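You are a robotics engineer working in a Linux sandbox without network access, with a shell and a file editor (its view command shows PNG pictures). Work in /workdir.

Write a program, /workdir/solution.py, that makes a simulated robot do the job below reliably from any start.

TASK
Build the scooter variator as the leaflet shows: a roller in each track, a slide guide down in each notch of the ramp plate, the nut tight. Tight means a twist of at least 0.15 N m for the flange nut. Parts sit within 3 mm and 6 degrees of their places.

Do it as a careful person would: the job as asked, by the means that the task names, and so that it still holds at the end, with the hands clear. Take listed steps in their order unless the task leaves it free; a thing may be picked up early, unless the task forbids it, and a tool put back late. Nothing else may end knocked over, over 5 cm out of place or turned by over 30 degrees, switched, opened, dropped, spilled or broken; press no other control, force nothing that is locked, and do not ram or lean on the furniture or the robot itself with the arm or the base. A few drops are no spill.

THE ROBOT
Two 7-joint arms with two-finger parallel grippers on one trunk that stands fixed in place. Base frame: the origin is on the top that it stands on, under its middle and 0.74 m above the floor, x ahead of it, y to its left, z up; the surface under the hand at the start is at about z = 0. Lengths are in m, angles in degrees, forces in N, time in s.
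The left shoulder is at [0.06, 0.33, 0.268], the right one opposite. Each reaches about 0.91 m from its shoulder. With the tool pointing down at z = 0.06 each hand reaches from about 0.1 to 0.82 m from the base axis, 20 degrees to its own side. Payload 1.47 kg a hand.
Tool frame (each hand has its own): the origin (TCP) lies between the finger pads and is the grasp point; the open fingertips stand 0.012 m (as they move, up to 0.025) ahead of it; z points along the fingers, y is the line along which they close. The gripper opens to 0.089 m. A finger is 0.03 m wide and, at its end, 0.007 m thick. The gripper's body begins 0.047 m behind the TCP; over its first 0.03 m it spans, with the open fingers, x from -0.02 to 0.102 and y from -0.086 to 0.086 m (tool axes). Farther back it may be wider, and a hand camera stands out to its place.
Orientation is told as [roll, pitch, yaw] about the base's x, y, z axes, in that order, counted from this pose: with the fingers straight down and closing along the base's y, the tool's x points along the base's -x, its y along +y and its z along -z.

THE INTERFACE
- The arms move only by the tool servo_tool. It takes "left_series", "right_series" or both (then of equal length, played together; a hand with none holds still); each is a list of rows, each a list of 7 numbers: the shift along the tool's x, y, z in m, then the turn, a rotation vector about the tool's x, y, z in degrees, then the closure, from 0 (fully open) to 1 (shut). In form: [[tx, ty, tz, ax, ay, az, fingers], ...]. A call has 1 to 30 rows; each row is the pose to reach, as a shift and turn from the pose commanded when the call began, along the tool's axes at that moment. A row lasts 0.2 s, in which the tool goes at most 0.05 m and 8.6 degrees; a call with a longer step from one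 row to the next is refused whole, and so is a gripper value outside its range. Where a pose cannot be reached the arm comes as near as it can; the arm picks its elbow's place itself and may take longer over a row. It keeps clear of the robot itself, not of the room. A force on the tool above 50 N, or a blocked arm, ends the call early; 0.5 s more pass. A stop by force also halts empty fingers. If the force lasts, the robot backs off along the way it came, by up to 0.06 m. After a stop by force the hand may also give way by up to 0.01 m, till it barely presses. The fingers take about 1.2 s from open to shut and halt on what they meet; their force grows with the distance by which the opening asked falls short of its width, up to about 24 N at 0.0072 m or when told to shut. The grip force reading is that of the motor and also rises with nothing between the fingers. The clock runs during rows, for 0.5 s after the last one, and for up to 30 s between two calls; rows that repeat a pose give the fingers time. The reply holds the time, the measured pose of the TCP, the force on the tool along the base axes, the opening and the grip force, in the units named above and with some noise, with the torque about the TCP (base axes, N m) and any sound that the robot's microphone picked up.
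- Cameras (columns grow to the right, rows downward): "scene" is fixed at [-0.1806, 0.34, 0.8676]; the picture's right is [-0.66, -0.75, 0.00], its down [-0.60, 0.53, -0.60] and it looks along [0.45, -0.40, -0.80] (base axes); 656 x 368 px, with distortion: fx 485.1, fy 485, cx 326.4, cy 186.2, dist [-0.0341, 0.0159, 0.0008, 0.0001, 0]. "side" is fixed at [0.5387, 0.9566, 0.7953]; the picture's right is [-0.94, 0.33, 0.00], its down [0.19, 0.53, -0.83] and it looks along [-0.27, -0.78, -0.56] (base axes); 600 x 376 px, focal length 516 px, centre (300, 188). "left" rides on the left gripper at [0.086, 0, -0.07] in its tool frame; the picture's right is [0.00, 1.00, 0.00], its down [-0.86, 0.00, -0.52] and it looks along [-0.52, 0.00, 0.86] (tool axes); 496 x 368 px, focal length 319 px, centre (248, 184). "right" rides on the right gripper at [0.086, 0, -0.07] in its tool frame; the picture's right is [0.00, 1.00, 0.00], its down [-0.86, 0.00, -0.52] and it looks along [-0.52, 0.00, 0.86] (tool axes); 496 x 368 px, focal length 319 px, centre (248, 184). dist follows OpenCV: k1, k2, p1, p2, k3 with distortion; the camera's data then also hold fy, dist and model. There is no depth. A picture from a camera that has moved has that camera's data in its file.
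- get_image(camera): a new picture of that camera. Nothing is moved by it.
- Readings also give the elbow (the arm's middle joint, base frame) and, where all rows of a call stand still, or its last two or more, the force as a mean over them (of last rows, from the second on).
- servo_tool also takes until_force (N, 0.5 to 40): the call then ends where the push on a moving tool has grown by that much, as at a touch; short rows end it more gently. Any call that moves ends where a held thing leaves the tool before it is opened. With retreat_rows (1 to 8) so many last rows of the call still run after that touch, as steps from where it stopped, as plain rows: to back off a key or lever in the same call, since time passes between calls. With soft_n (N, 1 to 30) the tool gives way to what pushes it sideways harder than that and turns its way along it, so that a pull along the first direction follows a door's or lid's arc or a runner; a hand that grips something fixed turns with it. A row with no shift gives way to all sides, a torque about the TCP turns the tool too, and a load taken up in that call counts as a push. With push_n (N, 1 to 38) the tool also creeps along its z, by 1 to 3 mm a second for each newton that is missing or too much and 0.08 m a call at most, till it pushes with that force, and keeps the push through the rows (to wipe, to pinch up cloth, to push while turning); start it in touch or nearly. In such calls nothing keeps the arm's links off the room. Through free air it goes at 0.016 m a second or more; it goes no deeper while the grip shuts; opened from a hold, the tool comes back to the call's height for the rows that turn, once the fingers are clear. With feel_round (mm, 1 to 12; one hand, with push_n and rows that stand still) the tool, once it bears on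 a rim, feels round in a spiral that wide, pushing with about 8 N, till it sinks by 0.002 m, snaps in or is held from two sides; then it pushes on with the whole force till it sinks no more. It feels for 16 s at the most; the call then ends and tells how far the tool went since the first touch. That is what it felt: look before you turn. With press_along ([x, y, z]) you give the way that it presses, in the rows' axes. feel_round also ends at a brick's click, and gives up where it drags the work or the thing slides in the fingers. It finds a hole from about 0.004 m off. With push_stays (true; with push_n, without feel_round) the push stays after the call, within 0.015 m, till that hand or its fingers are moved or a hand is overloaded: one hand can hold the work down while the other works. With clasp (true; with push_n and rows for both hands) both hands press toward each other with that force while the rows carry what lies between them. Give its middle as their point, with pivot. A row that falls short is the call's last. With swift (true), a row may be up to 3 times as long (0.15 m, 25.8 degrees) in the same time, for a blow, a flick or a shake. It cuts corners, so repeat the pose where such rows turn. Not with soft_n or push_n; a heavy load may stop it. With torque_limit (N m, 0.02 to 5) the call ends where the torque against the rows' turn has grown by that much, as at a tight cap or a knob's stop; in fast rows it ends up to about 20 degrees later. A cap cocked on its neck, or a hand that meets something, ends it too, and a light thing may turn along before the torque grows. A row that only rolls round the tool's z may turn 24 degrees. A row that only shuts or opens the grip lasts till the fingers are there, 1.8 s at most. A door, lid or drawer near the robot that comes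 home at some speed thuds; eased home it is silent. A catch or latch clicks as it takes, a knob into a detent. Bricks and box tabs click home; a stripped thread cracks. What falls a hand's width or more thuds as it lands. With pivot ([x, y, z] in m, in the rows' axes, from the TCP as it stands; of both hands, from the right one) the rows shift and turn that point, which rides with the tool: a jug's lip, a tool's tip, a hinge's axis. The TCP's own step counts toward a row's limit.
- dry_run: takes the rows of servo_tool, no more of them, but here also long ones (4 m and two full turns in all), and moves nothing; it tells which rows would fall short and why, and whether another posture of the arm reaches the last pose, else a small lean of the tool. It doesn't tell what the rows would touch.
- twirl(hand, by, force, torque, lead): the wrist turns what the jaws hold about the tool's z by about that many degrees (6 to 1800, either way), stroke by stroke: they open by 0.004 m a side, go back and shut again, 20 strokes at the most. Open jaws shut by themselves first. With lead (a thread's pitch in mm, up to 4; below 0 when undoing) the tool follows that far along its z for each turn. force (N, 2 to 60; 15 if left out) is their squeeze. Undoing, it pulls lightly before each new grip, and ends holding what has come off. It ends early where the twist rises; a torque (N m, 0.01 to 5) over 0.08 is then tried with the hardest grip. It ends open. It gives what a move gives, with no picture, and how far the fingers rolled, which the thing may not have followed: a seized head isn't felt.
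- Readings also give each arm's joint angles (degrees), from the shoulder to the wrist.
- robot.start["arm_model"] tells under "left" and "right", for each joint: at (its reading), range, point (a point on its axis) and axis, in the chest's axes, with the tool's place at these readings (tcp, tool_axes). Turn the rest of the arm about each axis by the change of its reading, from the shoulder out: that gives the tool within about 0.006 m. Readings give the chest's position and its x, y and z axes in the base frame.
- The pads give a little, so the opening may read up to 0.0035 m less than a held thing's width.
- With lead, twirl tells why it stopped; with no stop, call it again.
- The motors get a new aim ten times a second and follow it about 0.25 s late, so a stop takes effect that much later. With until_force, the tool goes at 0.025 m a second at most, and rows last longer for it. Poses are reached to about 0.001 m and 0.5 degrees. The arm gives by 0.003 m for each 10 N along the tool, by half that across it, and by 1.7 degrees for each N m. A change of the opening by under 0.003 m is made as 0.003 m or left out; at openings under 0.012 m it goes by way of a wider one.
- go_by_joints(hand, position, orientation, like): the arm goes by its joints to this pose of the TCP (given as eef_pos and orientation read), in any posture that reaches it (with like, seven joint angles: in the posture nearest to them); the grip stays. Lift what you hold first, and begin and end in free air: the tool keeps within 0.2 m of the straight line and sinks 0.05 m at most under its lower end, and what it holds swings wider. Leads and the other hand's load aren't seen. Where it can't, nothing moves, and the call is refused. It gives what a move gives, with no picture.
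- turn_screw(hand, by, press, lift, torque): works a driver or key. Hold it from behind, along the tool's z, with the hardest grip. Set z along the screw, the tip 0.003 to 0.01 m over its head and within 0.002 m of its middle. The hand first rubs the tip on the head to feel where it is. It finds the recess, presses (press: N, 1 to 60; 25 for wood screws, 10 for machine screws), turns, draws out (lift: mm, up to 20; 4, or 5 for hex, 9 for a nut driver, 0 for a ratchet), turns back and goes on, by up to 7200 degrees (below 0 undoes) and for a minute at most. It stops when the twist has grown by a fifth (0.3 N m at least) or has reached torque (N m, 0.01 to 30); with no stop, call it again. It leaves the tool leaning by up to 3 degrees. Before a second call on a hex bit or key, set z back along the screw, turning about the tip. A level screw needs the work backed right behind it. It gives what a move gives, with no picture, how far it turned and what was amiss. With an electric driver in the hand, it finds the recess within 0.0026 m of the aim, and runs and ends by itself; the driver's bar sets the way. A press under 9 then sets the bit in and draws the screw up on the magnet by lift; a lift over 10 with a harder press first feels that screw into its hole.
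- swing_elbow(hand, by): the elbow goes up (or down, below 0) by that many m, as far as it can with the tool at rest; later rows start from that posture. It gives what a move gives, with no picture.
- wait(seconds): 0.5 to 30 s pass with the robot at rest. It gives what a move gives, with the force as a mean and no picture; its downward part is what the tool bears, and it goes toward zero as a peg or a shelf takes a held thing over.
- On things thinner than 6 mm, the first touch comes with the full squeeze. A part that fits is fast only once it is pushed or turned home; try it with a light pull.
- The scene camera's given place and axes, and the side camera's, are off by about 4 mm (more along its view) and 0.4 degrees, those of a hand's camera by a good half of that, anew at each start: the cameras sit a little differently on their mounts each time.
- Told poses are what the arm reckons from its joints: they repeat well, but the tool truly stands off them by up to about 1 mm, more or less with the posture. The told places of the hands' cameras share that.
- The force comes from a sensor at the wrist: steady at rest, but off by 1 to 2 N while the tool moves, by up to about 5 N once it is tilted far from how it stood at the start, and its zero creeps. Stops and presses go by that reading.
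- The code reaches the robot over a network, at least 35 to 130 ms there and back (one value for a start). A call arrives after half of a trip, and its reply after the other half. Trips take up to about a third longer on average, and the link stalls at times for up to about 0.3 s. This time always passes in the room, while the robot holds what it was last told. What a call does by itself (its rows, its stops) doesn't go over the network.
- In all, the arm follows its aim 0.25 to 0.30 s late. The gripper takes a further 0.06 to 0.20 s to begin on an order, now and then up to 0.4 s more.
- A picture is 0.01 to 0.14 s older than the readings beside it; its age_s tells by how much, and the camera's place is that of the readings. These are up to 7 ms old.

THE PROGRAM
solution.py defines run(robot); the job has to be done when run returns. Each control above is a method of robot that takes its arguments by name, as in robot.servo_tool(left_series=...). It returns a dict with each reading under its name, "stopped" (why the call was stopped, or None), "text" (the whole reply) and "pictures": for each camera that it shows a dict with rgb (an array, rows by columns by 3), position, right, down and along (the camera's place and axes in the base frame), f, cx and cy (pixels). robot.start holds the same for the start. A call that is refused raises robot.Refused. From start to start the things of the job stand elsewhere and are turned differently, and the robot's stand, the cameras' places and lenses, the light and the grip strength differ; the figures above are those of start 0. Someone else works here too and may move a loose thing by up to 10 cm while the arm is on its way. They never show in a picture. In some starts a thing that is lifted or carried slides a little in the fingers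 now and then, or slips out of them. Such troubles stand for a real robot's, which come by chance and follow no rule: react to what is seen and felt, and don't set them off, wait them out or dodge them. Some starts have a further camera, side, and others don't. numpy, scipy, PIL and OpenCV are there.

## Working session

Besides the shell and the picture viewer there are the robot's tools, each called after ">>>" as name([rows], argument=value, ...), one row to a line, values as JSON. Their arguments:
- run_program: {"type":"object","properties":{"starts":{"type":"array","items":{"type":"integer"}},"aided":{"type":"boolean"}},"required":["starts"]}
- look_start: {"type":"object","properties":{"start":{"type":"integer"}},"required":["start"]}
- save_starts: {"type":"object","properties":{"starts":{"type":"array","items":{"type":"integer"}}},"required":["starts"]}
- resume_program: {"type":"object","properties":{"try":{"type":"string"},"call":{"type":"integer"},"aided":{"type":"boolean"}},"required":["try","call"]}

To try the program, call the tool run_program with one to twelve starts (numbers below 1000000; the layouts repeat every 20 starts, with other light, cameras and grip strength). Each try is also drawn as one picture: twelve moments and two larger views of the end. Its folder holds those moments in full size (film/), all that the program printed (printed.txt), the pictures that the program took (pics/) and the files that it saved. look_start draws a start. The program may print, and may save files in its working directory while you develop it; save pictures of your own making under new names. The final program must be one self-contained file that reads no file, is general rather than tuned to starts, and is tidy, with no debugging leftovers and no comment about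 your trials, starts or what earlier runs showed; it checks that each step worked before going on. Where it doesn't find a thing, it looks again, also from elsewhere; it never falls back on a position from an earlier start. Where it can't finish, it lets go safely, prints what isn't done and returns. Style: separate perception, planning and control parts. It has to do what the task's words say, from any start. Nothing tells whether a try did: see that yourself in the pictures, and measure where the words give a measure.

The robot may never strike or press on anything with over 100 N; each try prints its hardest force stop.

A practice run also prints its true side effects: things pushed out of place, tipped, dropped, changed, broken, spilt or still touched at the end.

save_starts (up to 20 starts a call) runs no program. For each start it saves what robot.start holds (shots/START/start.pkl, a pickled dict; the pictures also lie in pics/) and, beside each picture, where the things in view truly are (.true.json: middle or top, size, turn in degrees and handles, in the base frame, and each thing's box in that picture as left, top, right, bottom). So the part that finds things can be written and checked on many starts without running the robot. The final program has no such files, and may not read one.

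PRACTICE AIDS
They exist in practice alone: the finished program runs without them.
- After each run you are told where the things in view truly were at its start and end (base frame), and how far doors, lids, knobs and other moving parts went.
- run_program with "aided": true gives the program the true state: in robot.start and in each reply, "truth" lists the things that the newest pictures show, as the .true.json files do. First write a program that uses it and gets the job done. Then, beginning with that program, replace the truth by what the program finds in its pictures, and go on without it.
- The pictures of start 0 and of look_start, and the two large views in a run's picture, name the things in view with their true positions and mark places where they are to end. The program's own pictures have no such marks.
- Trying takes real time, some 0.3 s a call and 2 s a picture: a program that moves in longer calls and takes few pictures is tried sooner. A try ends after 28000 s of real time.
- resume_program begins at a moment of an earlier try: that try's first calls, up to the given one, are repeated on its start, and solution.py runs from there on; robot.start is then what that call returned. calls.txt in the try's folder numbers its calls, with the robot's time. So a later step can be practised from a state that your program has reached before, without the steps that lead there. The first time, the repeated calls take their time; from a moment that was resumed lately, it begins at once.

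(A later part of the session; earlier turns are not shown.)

View /workdir/tmp/m_scene0.png

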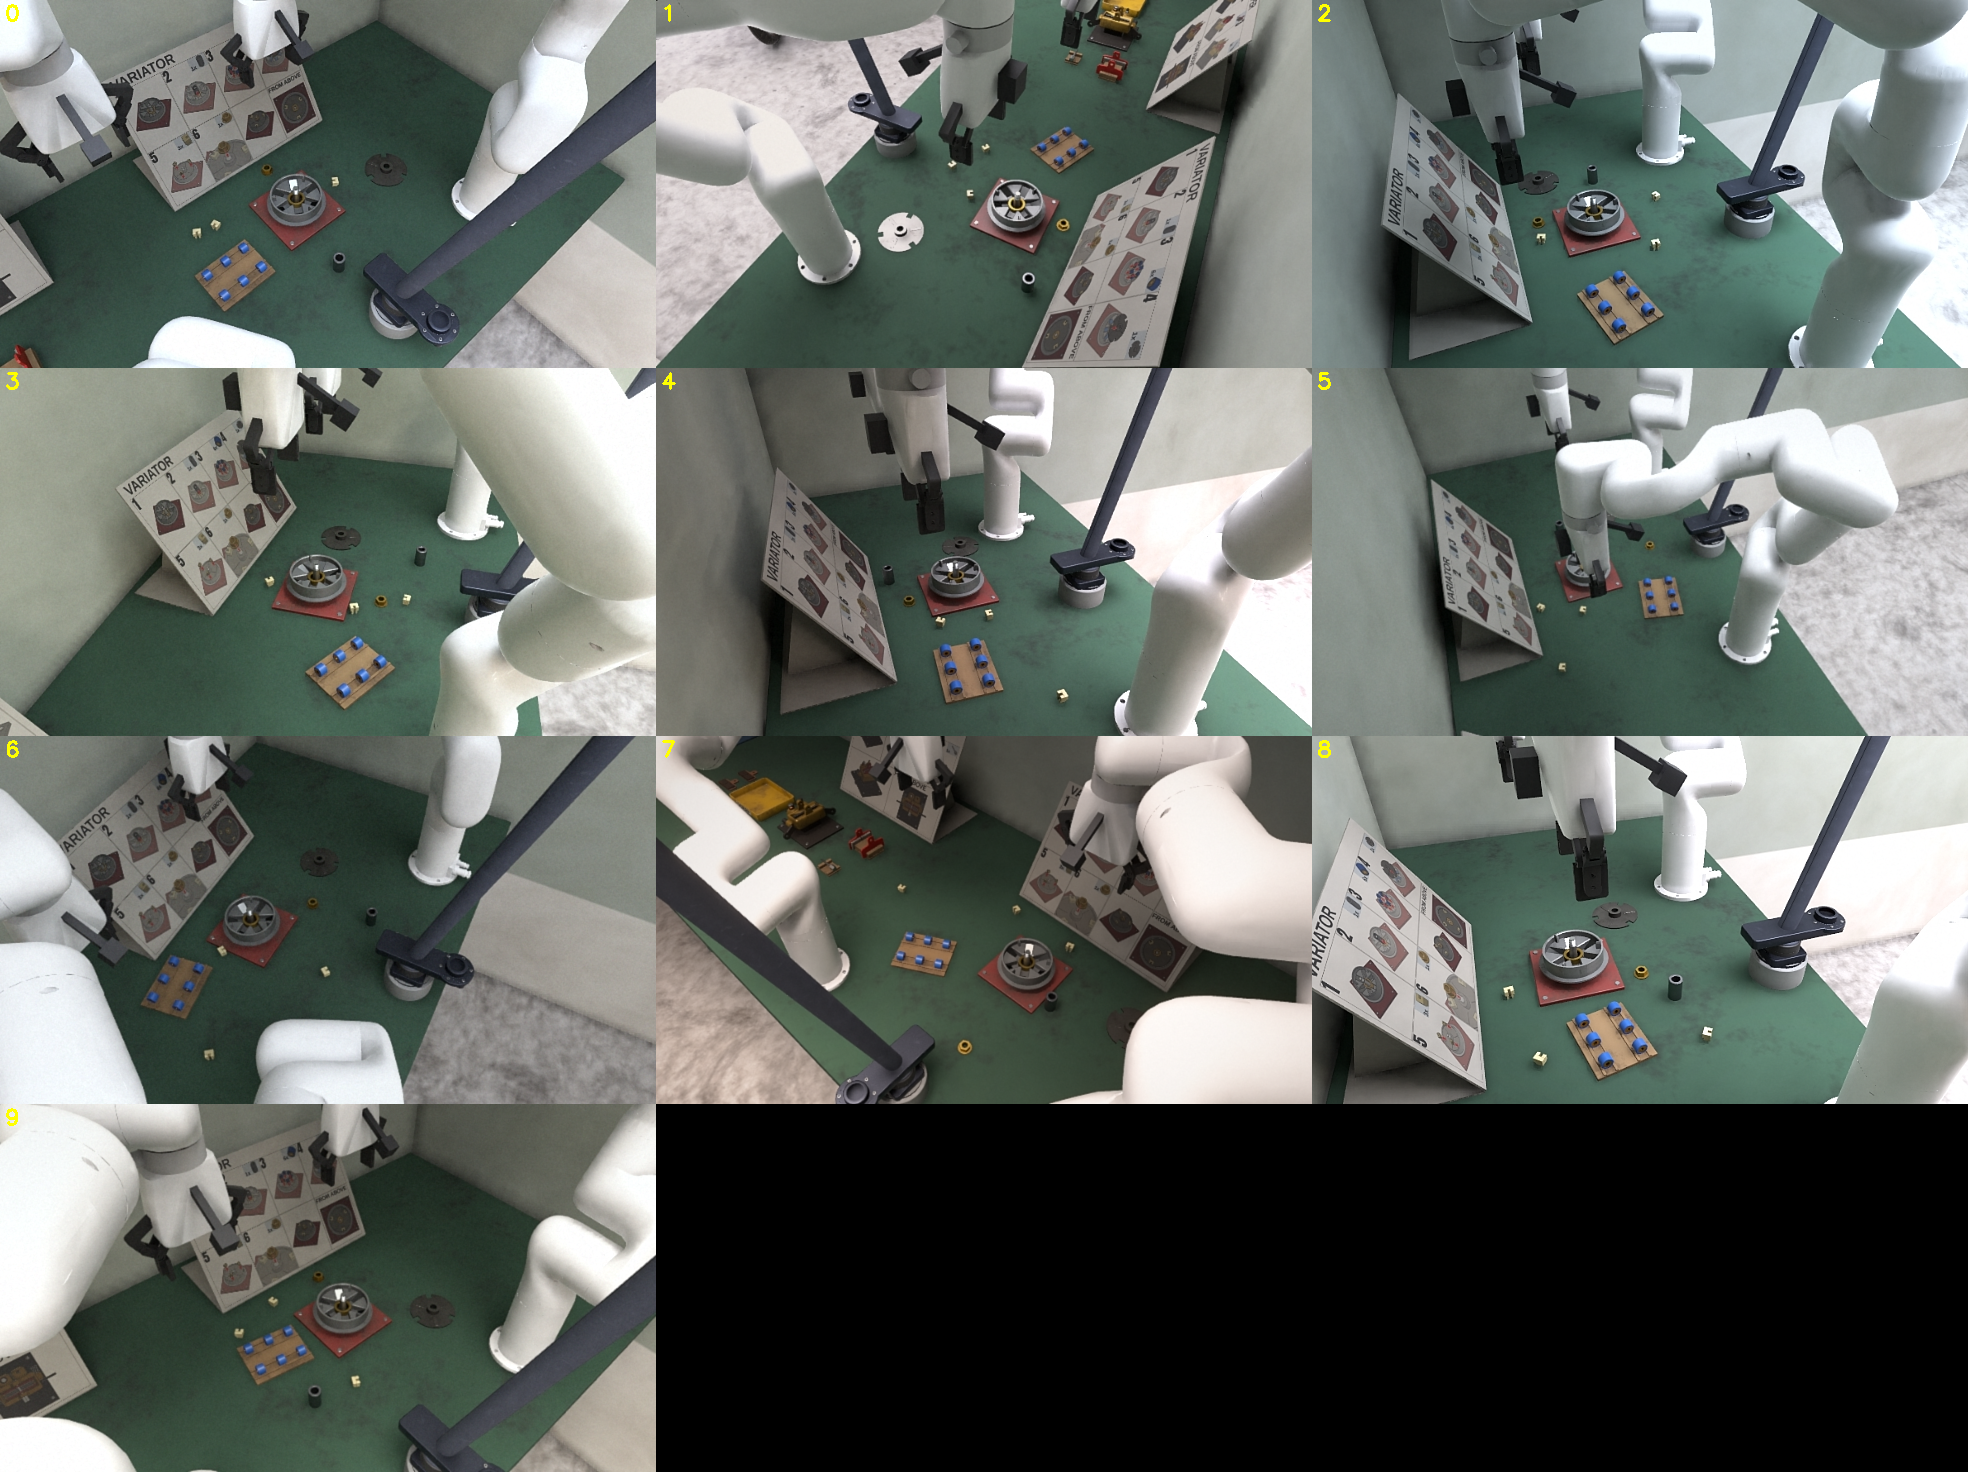

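View /workdir/tmp/m_scene1.png

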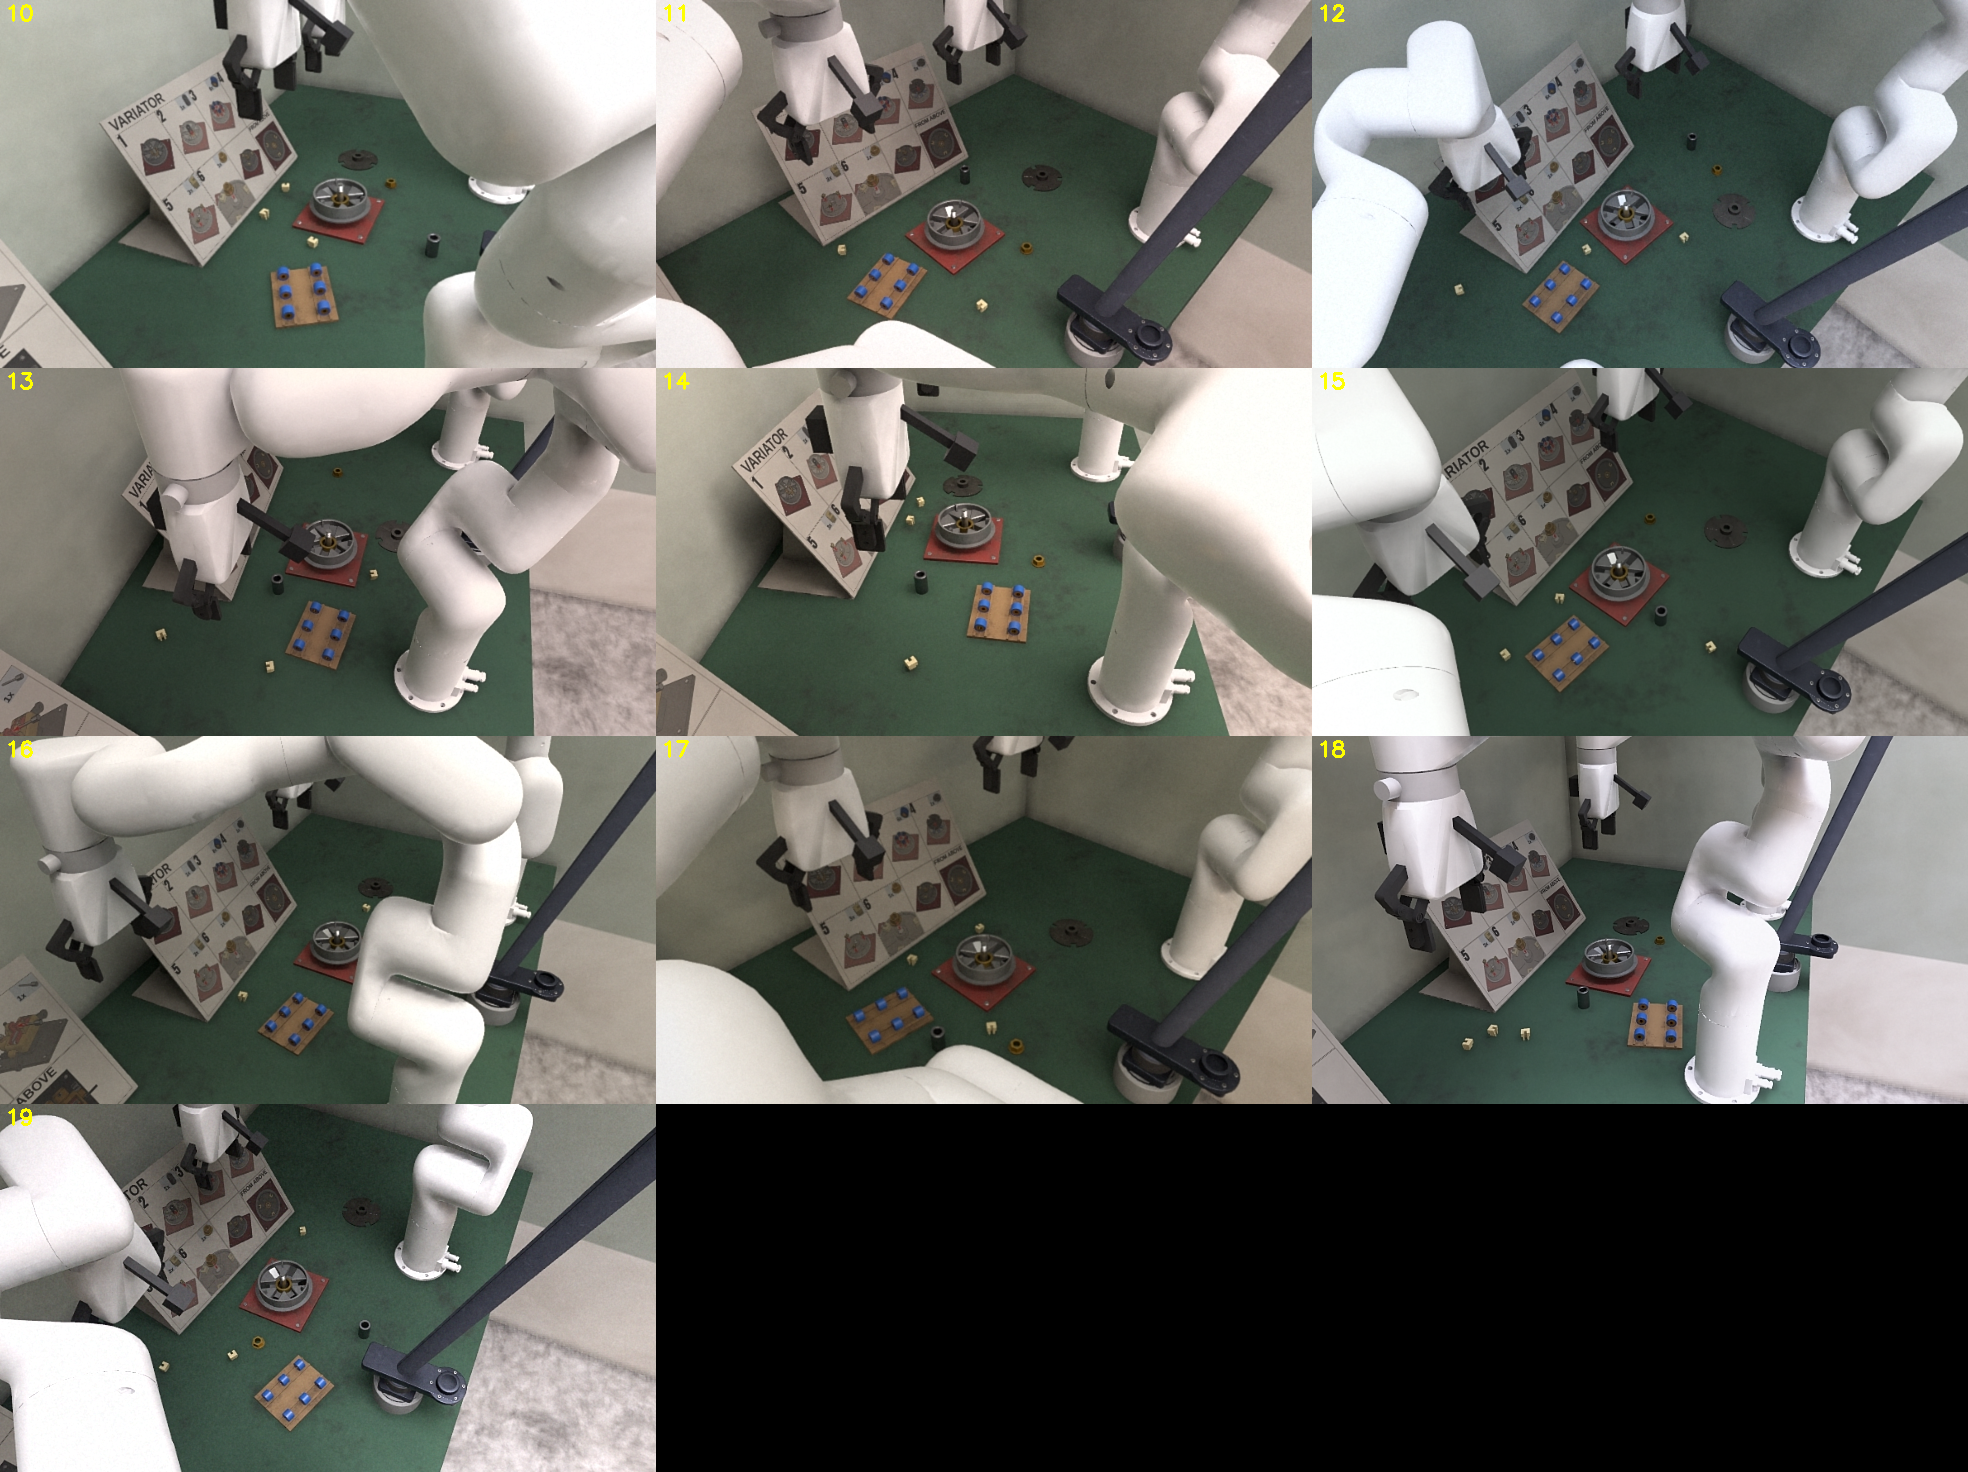

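```bash
cd /workdir; mkdir -p dev; cat > dev/lib0.py <<'E'
import numpy as np, cv2, pickle
from scipy.spatial.transform import Rotation as Rot
R0=np.diag([-1.,1.,-1.])
def rpy(r,p,y): return Rot.from_euler('xyz',[r,p,y],degrees=True).as_matrix()@R0
class Arm:
    def __init__(s,robot,hand):
        s.r=robot; s.h=hand; s.last=robot.start
        s.p=np.array(robot.start[hand+'_eef_pos'],float); s.R=rpy(*robot.start[hand+'_orientation']); s.g=max(0,1-robot.start[hand+'_gripper_width']/0.089)
        if s.g<0.01: s.g=0
    def meas(s):
        return np.array(s.last[s.h+'_eef_pos']),rpy(*s.last[s.h+'_orientation'])
    def sync(s): s.p,s.R=s.meas()
    def move(s,p=None,R=None,g=None,step=0.04,ang=8,hold=0,quiet=False,**kw):
        p=s.p if p is None else np.array(p,float); R=s.R if R is None else R; g=s.g if g is None else g
        while True:
            d=s.R.T@(p-s.p); w=Rot.from_matrix(s.R.T@R).as_rotvec(degrees=True)
            n=max(1,int(np.ceil(max(np.linalg.norm(d)/step,np.linalg.norm(w)/ang)-1e-9)))
            m=min(n,30-hold)
            rows=[[*map(float,d*(i+1)/n),*map(float,w*(i+1)/n),float(g)] for i in range(m)]
            rows+= [rows[-1]]*hold
            s.last=o=s.r.servo_tool(**{s.h+'_series':rows},**kw)
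            s.p=s.p+s.R@d*m/n; s.R=s.R@Rot.from_rotvec(w*m/n,degrees=True).as_matrix(); s.g=g
            if not quiet: s.show(o)
            if o['stopped']: s.sync(); return o
            if m==n: return o
    def show(s,o):
        h=s.h
        print('t',o['t'],h,'cmd',s.p.round(4),'at',o[h+'_eef_pos'],o[h+'_orientation'],'F',o[h+'_wrist_force'],'T',o[h+'_torque'],'w',o[h+'_gripper_width'],o[h+'_grip_force'],'J',o[h+'_joint angles'],'STOP' if o['stopped'] else '',o['stopped'] or '')
    def snap(s,name,cam=None):
        o=s.r.get_image(camera=cam or s.h); P=o['pictures'][cam or s.h]
        pickle.dump((P,{k:v for k,v in o.items() if k!='pictures'}),open(name+'.pkl','wb'))
        cv2.imwrite(name+'.png',P['rgb'][...,::-1]); return P
    def view(s,target,dist,pitch=0,yaw=0,roll=0):
        R=rpy(roll,pitch,yaw); al=R@np.array([-0.518,0,0.8554])
        c=np.array(target)-al*dist
        return s.move(c-R@np.array([0.086,0,-0.07]),R,hold=2)
E
cat > dev/e1.py <<'E'
def run(robot):
    L=Arm(robot,'left'); R=Arm(robot,'right')
    o=R.move([0.33,-0.03,0.30]); print(o['text']); print(o.keys(), o['pictures'].keys())
    for i,(y,z) in enumerate([(0.10,0.16),(-0.02,0.16),(-0.14,0.16),(-0.14,0.06),(-0.02,0.06),(0.10,0.06)]):
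        x=0.47+z*0.73
        R.view([x,y,z],0.19,pitch=-20 if z>0.1 else -10)
        R.snap(f'leaf{i}')
    R.move([0.33,-0.03,0.25],rpy(0,0,0))
    R.view([0.3,-0.025,0.04],0.2,pitch=31.2); R.snap('top0')
    R.view([0.3,-0.025,0.04],0.15,pitch=31.2); R.snap('top1')
    R.view([0.3,-0.025,0.04],0.17,pitch=0); R.snap('obl0')
    R.move(R.p+[0,0,0.1])
    R.view([0.257,-0.235,0.007],0.15,pitch=31.2); R.snap('plate0')
    R.view([0.257,-0.235,0.007],0.15,pitch=0); R.snap('plate1')
    R.move(R.p+[0,0,0.15])
    R.move([0.3,-0.2,0.3])
    L.move([0.3,0.18,0.25])
    L.view([0.383,0.168,0.01],0.12,pitch=31.2); L.snap('guide0')
    L.view([0.383,0.168,0.01],0.14,pitch=0); L.snap('guide1')
    L.move(L.p+[0,0,0.05])
    L.view([0.262,0.181,0.01],0.16,pitch=31.2); L.snap('board0')
    L.view([0.262,0.181,0.01],0.16,pitch=0); L.snap('board1')
    L.move(L.p+[0,0,0.15])
E
cat dev/lib0.py dev/e1.py > solution.py
```

```text
(no output)
```

>>> run_program(starts=[0], aided=true)

```text
start 0: the program ran to its end; ended at 40 s after 38 calls; force stops 0; side effects: none; picture: runs/002_start0/film.png
truly, at the start (base frame, m): steel sleeve middle [0.141, 0.016, 0.021], turned -122.0 degrees; roller weight middle [0.232, 0.224, 0.016], turned 2.0 degrees; roller weight middle [0.233, 0.18, 0.016], turned 2.0 degrees; roller weight middle [0.235, 0.136, 0.016], turned 2.0 degrees; roller weight middle [0.289, 0.226, 0.016], turned -178.0 degrees; roller weight middle [0.291, 0.182, 0.016], turned -178.0 degrees; roller weight middle [0.292, 0.138, 0.016], turned -178.0 degrees; ramp plate middle [0.257, -0.235, 0.007], turned 82.0 degrees; slide guide middle [0.302, -0.117, 0.009], turned 58.0 degrees; slide guide middle [0.379, 0.148, 0.009], turned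 114.0 degrees; slide guide middle [0.387, 0.188, 0.009], turned 148.0 degrees; flange nut middle [0.433, -0.025, 0.006], turned -31.0 degrees; leaflet middle [0.566, -0.015, 0.133], turned -90.0 degrees; roller board middle [0.262, 0.181, 0.004], turned -88.0 degrees; new brake pad middle [0.345, 0.556, 0.031], turned -90.0 degrees
truly, at the end (base frame, m): steel sleeve middle [0.141, 0.016, 0.021], turned -122.0 degrees; roller weight middle [0.232, 0.224, 0.016], turned 2.0 degrees; roller weight middle [0.233, 0.18, 0.016], turned 2.0 degrees; roller weight middle [0.235, 0.136, 0.016], turned 2.0 degrees; roller weight middle [0.289, 0.226, 0.016], turned -178.0 degrees; roller weight middle [0.291, 0.182, 0.016], turned -178.0 degrees; roller weight middle [0.292, 0.138, 0.016], turned -178.0 degrees; ramp plate middle [0.257, -0.235, 0.007], turned 82.0 degrees; slide guide middle [0.302, -0.117, 0.009], turned 58.0 degrees; slide guide middle [0.379, 0.148, 0.009], turned 114.0 degrees; slide guide middle [0.387, 0.188, 0.009], turned 148.0 degrees; flange nut middle [0.433, -0.025, 0.006], turned -31.0 degrees; roller board middle [0.262, 0.181, 0.004], turned -88.0 degrees; leaflet middle [0.57, -0.016, 0.133], turned -90.0 degrees
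4.9, 117.1, 18.4, 69.7, -151.9]  
t 19.1 right cmd [ 0.2979 -0.025   0.1154] at [0.2975, -0.0252, 0.1157] [0.2, 0.2, 0.0] F [-0.1, 0.0, -0.2] T [0.01, -0.02, 0.0] w 0.0888 0.2 J [41.7, -5.7, 10.3, 143.6, 1.9, 42.1, -129.4]  
t 20.4 right cmd [ 0.2979 -0.025   0.2154] at [0.2974, -0.0253, 0.2157] [0.2, 0.2, -0.1] F [0.0, -0.1, -0.3] T [0.01, -0.01, -0.01] w 0.0888 0.1 J [44.6, -15.2, 6.9, 134.8, 2.4, 60.3, -129.9]  
t 22.9 right cmd [ 0.2943 -0.235   0.0526] at [0.2948, -0.2354, 0.0523] [-0.2, 31.2, -0.1] F [-0.2, -0.2, -0.3] T [0.02, 0.0, -0.04] w 0.0888 0.0 J [31.3, 3.3, -15.6, 146.1, 9.9, 61.4, -171.6]  
t 24.8 right cmd [ 0.2653 -0.235   0.0653] at [0.265, -0.235, 0.0659] [-0.2, 0.0, 0.0] F [0.1, 0.1, -0.1] T [-0.02, 0.01, 0.0] w 0.0888 0.1 J [28.9, -33.1, -5.6, 176.5, -5.4, 36.7, -151.5]  
t 26.3 right cmd [ 0.2653 -0.235   0.2153] at [0.2653, -0.2354, 0.2159] [-0.1, -0.1, -0.1] F [-0.3, -0.3, 0.3] T [0.05, -0.04, 0.0] w 0.0888 0.0 J [30.6, -52.6, -4.8, 159.3, -4.1, 73.2, -151.0]  
t 27.5 right cmd [ 0.3 -0.2  0.3] at [0.2998, -0.1997, 0.2995] [-0.3, 0.2, 0.0] F [0.1, 0.1, -0.1] T [-0.01, 0.01, 0.0] w 0.0888 0.0 J [33.1, -41.0, -3.2, 139.9, -2.3, 81.4, -148.9]  
t 29.1 left cmd [0.3  0.18 0.25] at [0.3001, 0.1797, 0.2506] [0.1, -0.1, 0.0] F [0.0, 0.4, -0.1] T [-0.07, 0.0, 0.0] w 0.0888 0.0 J [59.9, -42.2, -22.0, 146.2, -15.3, 74.4, -132.6]  
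t 31.6 left cmd [0.4203 0.168  0.0256] at [0.4201, 0.1675, 0.0256] [-0.1, 31.1, -0.3] F [0.0, 0.4, 0.5] T [-0.05, -0.04, 0.03] w 0.0888 0.1 J [38.3, 29.3, -20.6, 115.3, 20.1, 69.1, -175.4]  
t 33.5 left cmd [0.3965 0.168  0.0598] at [0.3962, 0.1677, 0.0597] [-0.1, 0.3, 0.0] F [0.0, 0.4, -0.2] T [-0.06, 0.01, 0.0] w 0.0888 0.1 J [49.3, 0.7, -23.6, 148.4, 1.0, 31.2, -155.0]  
t 34.6 left cmd [0.3965 0.168  0.1098] at [0.3966, 0.1684, 0.1102] [-0.2, 0.2, 0.1] F [0.1, 0.7, 0.0] T [-0.09, 0.02, 0.0] w 0.0888 0.0 J [48.2, -7.8, -22.9, 146.3, -4.2, 41.1, -151.2]  
t 36.4 left cmd [0.2993 0.181  0.0656] at [0.2994, 0.1802, 0.0657] [0.1, 31.3, 0.0] F [0.3, 0.1, 0.0] T [0.0, 0.04, 0.02] w 0.0888 0.1 J [47.9, 5.2, -24.6, 141.3, 15.2, 64.3, -167.6]  
t 38.3 left cmd [0.2651 0.181  0.0769] at [0.2649, 0.1809, 0.0771] [-0.1, 0.0, 0.1] F [0.1, 0.4, -0.3] T [-0.05, 0.02, 0.01] w 0.0888 0.0 J [47.1, -28.3, -13.8, 170.8, -10.7, 37.2, -136.5]  
t 39.9 left cmd [0.2651 0.181  0.2269] at [0.2647, 0.1811, 0.2264] [-0.2, -0.1, 0.1] F [-0.2, 0.2, -0.1] T [-0.03, -0.04, 0.0] w 0.0888 0.0 J [48.1, -46.4, -10.1, 154.4, -7.6, 71.5, -136.3]
```

```bash
cd /workdir; ls runs/002_start0 runs/002_start0/pics | head -80; cut -c1-260 runs/002_start0/printed.txt | head -50
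```

```text
runs/002_start0:
board0.pkl
board0.png
board1.pkl
board1.png
calls.txt
film
film.png
guide0.pkl
guide0.png
guide1.pkl
guide1.png
leaf0.pkl
leaf0.png
leaf1.pkl
leaf1.png
leaf2.pkl
leaf2.png
leaf3.pkl
leaf3.png
leaf4.pkl
leaf4.png
leaf5.pkl
leaf5.png
obl0.pkl
obl0.png
pics
plate0.pkl
plate0.png
plate1.pkl
plate1.png
printed.txt
solution.py
top0.pkl
top0.png
top1.pkl
top1.png

runs/002_start0/pics:
000_left.json
000_left.png
000_right.json
000_right.png
000_scene.json
000_scene.png
000_side.json
000_side.png
003_right.json
003_right.png
006_right.json
006_right.png
008_right.json
008_right.png
010_right.json
010_right.png
013_right.json
013_right.png
015_right.json
015_right.png
019_right.json
019_right.png
021_right.json
021_right.png
023_right.json
023_right.png
027_right.json
027_right.png
029_right.json
029_right.png
035_left.json
035_left.png
037_left.json
037_left.png
041_left.json
041_left.png
043_left.json
043_left.png
t 1.0 right cmd [ 0.33 -0.03  0.3 ] at [0.3296, -0.0301, 0.2998] [-0.1, -0.2, 0.0] F [-0.3, 0.1, -0.2] T [-0.01, -0.03, 0.0] w 0.0888 0.1 J [39.6, -14.8, 7.6, 120.4, 1.8, 74.3, -133.6]  
t: 1.0
left_eef_pos: [0.356, 0.2959, 0.3693]
left_orientation: [0.0, -0.1, 0.0]
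left_wrist_force: [0.0, 0.3, 0.1]
left_torque: [-0.05, 0.0, 0.0]
left_gripper_width: 0.0888
left_grip_force: 0.1
left_joint angles: [56.6, -43.1, -30.8, 123.3, -20.6, 95.2, -148.9]
left_elbow: [-0.0103, 0.4849, 0.5131]
right_eef_pos: [0.3296, -0.0301, 0.2998]
right_orientation: [-0.1, -0.2, 0.0]
right_wrist_force: [-0.3, 0.1, -0.2]
right_torque: [-0.01, -0.03, 0.0]
right_gripper_width: 0.0888
right_grip_force: 0.1
right_joint angles: [39.6, -14.8, 7.6, 120.4, 1.8, 74.3, -133.6]
right_elbow: [0.0369, -0.34, 0.565]
right joints allow a turn about the tool's z of: [350.0, -40.0]
chest position: [-0.0, -0.0002, 0.2679]
chest axes: [[1.0, 0.0, 0.0], [0.0, 1.0, 0.0], [0.0, 0.0, 1.0]]
dict_keys(['stopped', 'text', 't', 'left_eef_pos', 'left_orientation', 'left_wrist_force', 'left_torque', 'left_gripper_width', 'left_grip_force', 'left_joint angles', 'left_elbow', 'right_eef_pos', 'right_orientation', 'right_wrist_force', 'right_torque', 'ri
t 3.4 right cmd [0.5435 0.1    0.2427] at [0.5435, 0.0998, 0.2428] [0.3, -20.0, -0.3] F [-0.2, 0.1, 0.3] T [-0.02, -0.01, 0.01] w 0.0888 0.1 J [40.0, 23.8, 7.2, 88.1, -20.8, 55.6, -123.6]  
t 5.2 right cmd [ 0.5435 -0.02    0.2427] at [0.5435, -0.0207, 0.2428] [-0.1, -19.8, -0.1] F [-0.1, 0.2, 0.2] T [-0.03, 0.0, 0.01] w 0.0888 0.1 J [30.6, 8.4, 5.9, 109.7, -17.2, 47.0, -133.5]  
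t 6.9 right cmd [ 0.5435 -0.14    0.2427] at [0.5436, -0.1404, 0.2423] [-0.1, -19.8, 0.0] F [-0.1, 0.4, 0.1] T [-0.06, -0.01, 0.0] w 0.0888 0.1 J [23.0, -2.9, 0.9, 124.0, -12.0, 41.3, -148.3]  
t 8.6 right cmd [ 0.4855 -0.14    0.149 ] at [0.4853, -0.1408, 0.1489] [0.1, -9.9, -0.1] F [0.1, 0.1, 0.2] T [-0.01, 0.02, 0.0] w 0.0888 0.1 J [23.7, -0.3, 1.7, 134.0, -6.9, 37.5, -149.4]  
t 10.3 right cmd [ 0.4855 -0.02    0.149 ] at [0.4854, -0.0203, 0.1487] [0.0, -9.9, -0.1] F [0.1, 0.1, 0.0] T [-0.01, 0.01, 0.0] w 0.0888 0.1 J [30.5, 10.9, 7.7, 119.6, -11.3, 42.2, -134.1]  
t 12.0 right cmd [0.4855 0.1    0.149 ] at [0.4853, 0.1002, 0.1483] [0.0, -10.0, -0.1] F [-0.1, -0.1, 0.2] T [0.01, -0.02, 0.01] w 0.0888 0.1 J [41.6, 25.5, 6.9, 98.4, -13.4, 50.2, -124.2]  
t 13.9 right cmd [ 0.33 -0.03  0.25] at [0.3298, -0.0303, 0.2497] [0.3, -0.2, 0.0] F [0.0, 0.2, -0.1] T [-0.03, 0.0, -0.01] w 0.0888 0.0 J [37.8, -14.0, 9.3, 127.9, 2.5, 65.6, -134.1]  
t 15.7 right cmd [ 0.3373 -0.025   0.1356] at [0.3369, -0.0252, 0.1355] [0.0, 31.2, -0.2] F [0.1, -0.2, -0.2] T [0.03, 0.01, -0.03] w 0.0888 0.0 J [33.5, 14.7, 4.4, 114.8, 18.1, 76.7, -150.2]  
t 17.2 right cmd [ 0.3373 -0.025   0.0856] at [0.3367, -0.0255, 0.086] [0.0, 31.2, -0.2] F [-0.1, -0.2, 0.0] T [0.03, -0.02, -0.04] w 0.0888 0.1 J [33.3, 19.5, 4.9, 117.1, 18.4, 69.7, -151.9]  
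t 19.1 right cmd [ 0.2979 -0.025   0.1154] at [0.2975, -0.0252, 0.1157] [0.2, 0.2, 0.0] F [-0.1, 0.0, -0.2] T [0.01, -0.02, 0.0] w 0.0888 0.2 J [41.7, -5.7, 10.3, 143.6, 1.9, 42.1, -129.4]  
t 20.4 right cmd [ 0.2979 -0.025   0.2154] at [0.2974, -0.0253, 0.2157] [0.2, 0.2, -0.1] F [0.0, -0.1, -0.3] T [0.01, -0.01, -0.01] w 0.0888 0.1 J [44.6, -15.2, 6.9, 134.8, 2.4, 60.3, -129.9]  
t 22.9 right cmd [ 0.2943 -0.235   0.0526] at [0.2948, -0.2354, 0.0523] [-0.2, 31.2, -0.1] F [-0.2, -0.2, -0.3] T [0.02, 0.0, -0.04] w 0.0888 0.0 J [31.3, 3.3, -15.6, 146.1, 9.9, 61.4, -171.6]  
t 24.8 right cmd [ 0.2653 -0.235   0.0653] at [0.265, -0.235, 0.0659] [-0.2, 0.0, 0.0] F [0.1, 0.1, -0.1] T [-0.02, 0.01, 0.0] w 0.0888 0.1 J [28.9, -33.1, -5.6, 176.5, -5.4, 36.7, -151.5]  
t 26.3 right cmd [ 0.2653 -0.235   0.2153] at [0.2653, -0.2354, 0.2159] [-0.1, -0.1, -0.1] F [-0.3, -0.3, 0.3] T [0.05, -0.04, 0.0] w 0.0888 0.0 J [30.6, -52.6, -4.8, 159.3, -4.1, 73.2, -151.0]  
t 27.5 right cmd [ 0.3 -0.2  0.3] at [0.2998, -0.1997, 0.2995] [-0.3, 0.2, 0.0] F [0.1, 0.1, -0.1] T [-0.01, 0.01, 0.0] w 0.0888 0.0 J [33.1, -41.0, -3.2, 139.9, -2.3, 81.4, -148.9]  
t 29.1 left cmd [0.3  0.18 0.25] at [0.3001, 0.1797, 0.2506] [0.1, -0.1, 0.0] F [0.0, 0.4, -0.1] T [-0.07, 0.0, 0.0] w 0.0888 0.0 J [59.9, -42.2, -22.0, 146.2, -15.3, 74.4, -132.6]  
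t 31.6 left cmd [0.4203 0.168  0.0256] at [0.4201, 0.1675, 0.0256] [-0.1, 31.1, -0.3] F [0.0, 0.4, 0.5] T [-0.05, -0.04, 0.03] w 0.0888 0.1 J [38.3, 29.3, -20.6, 115.3, 20.1, 69.1, -175.4]  
t 33.5 left cmd [0.3965 0.168  0.0598] at [0.3962, 0.1677, 0.0597] [-0.1, 0.3, 0.0] F [0.0, 0.4, -0.2] T [-0.06, 0.01, 0.0] w 0.0888 0.1 J [49.3, 0.7, -23.6, 148.4, 1.0, 31.2, -155.0]  
t 34.6 left cmd [0.3965 0.168  0.1098] at [0.3966, 0.1684, 0.1102] [-0.2, 0.2, 0.1] F [0.1, 0.7, 0.0] T [-0.09, 0.02, 0.0] w 0.0888 0.0 J [48.2, -7.8, -22.9, 146.3, -4.2, 41.1, -151.2]  
t 36.4 left cmd [0.2993 0.181  0.0656] at [0.2994, 0.1802, 0.0657] [0.1, 31.3, 0.0] F [0.3, 0.1, 0.0] T [0.0, 0.04, 0.02] w 0.0888 0.1 J [47.9, 5.2, -24.6, 141.3, 15.2, 64.3, -167.6]  
t 38.3 left cmd [0.2651 0.181  0.0769] at [0.2649, 0.1809, 0.0771] [-0.1, 0.0, 0.1] F [0.1, 0.4, -0.3] T [-0.05, 0.02, 0.01] w 0.0888 0.0 J [47.1, -28.3, -13.8, 170.8, -10.7, 37.2, -136.5]  
t 39.9 left cmd [0.2651 0.181  0.2269] at [0.2647, 0.1811, 0.2264] [-0.2, -0.1, 0.1] F [-0.2, 0.2, -0.1] T [-0.03, -0.04, 0.0] w 0.0888 0.0 J [48.1, -46.4, -10.1, 154.4, -7.6, 71.5, -136.3]  
```

View /workdir/runs/002_start0/film.png

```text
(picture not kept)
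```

```bash
cd /workdir; cat > dev/mont.py <<'E'
import sys,cv2,numpy as np
def mont(out,files,cols=2,scale=2,rot=False,label=True):
    ims=[]
    for f in files:
        im=cv2.imread(f) if isinstance(f,str) else f
        if rot: im=im[::-1,::-1].copy()
        im=cv2.resize(im,None,fx=scale,fy=scale,interpolation=cv2.INTER_CUBIC if scale>1 else cv2.INTER_AREA)
        if label and isinstance(f,str): cv2.putText(im,'/'.join(f.split('/')[-2:]),(5,15),0,0.45,(0,255,255),1)
        ims.append(im)
    h=max(i.shape[0] for i in ims); w=max(i.shape[1] for i in ims)
    ims=[cv2.copyMakeBorder(i,0,h-i.shape[0],0,w-i.shape[1],0) for i in ims]
    while len(ims)%cols: ims.append(ims[0]*0)
    cv2.imwrite(out,np.vstack([np.hstack(ims[i:i+cols]) for i in range(0,len(ims),cols)]))
if __name__=='__main__':
    mont(sys.argv[1],sys.argv[4:],int(sys.argv[2]),float(sys.argv[3]))
E
python3 -c "
import sys; sys.path.insert(0,'dev')
from mont import mont
d='runs/002_start0/'
mont('tmp/a.png',[d+f'leaf{i}.png' for i in [0,1,5,4]],2,2,True)
mont('tmp/a2.png',[d+f'leaf{i}.png' for i in [2,3]],2,2,True)
mont('tmp/b.png',[d+f'{i}.png' for i in ['top0','top1','obl0','plate0']],2,2)
mont('tmp/c.png',[d+f'{i}.png' for i in ['plate1','guide0','guide1','board1']],2,2)
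"
```

```text
(no output)
```

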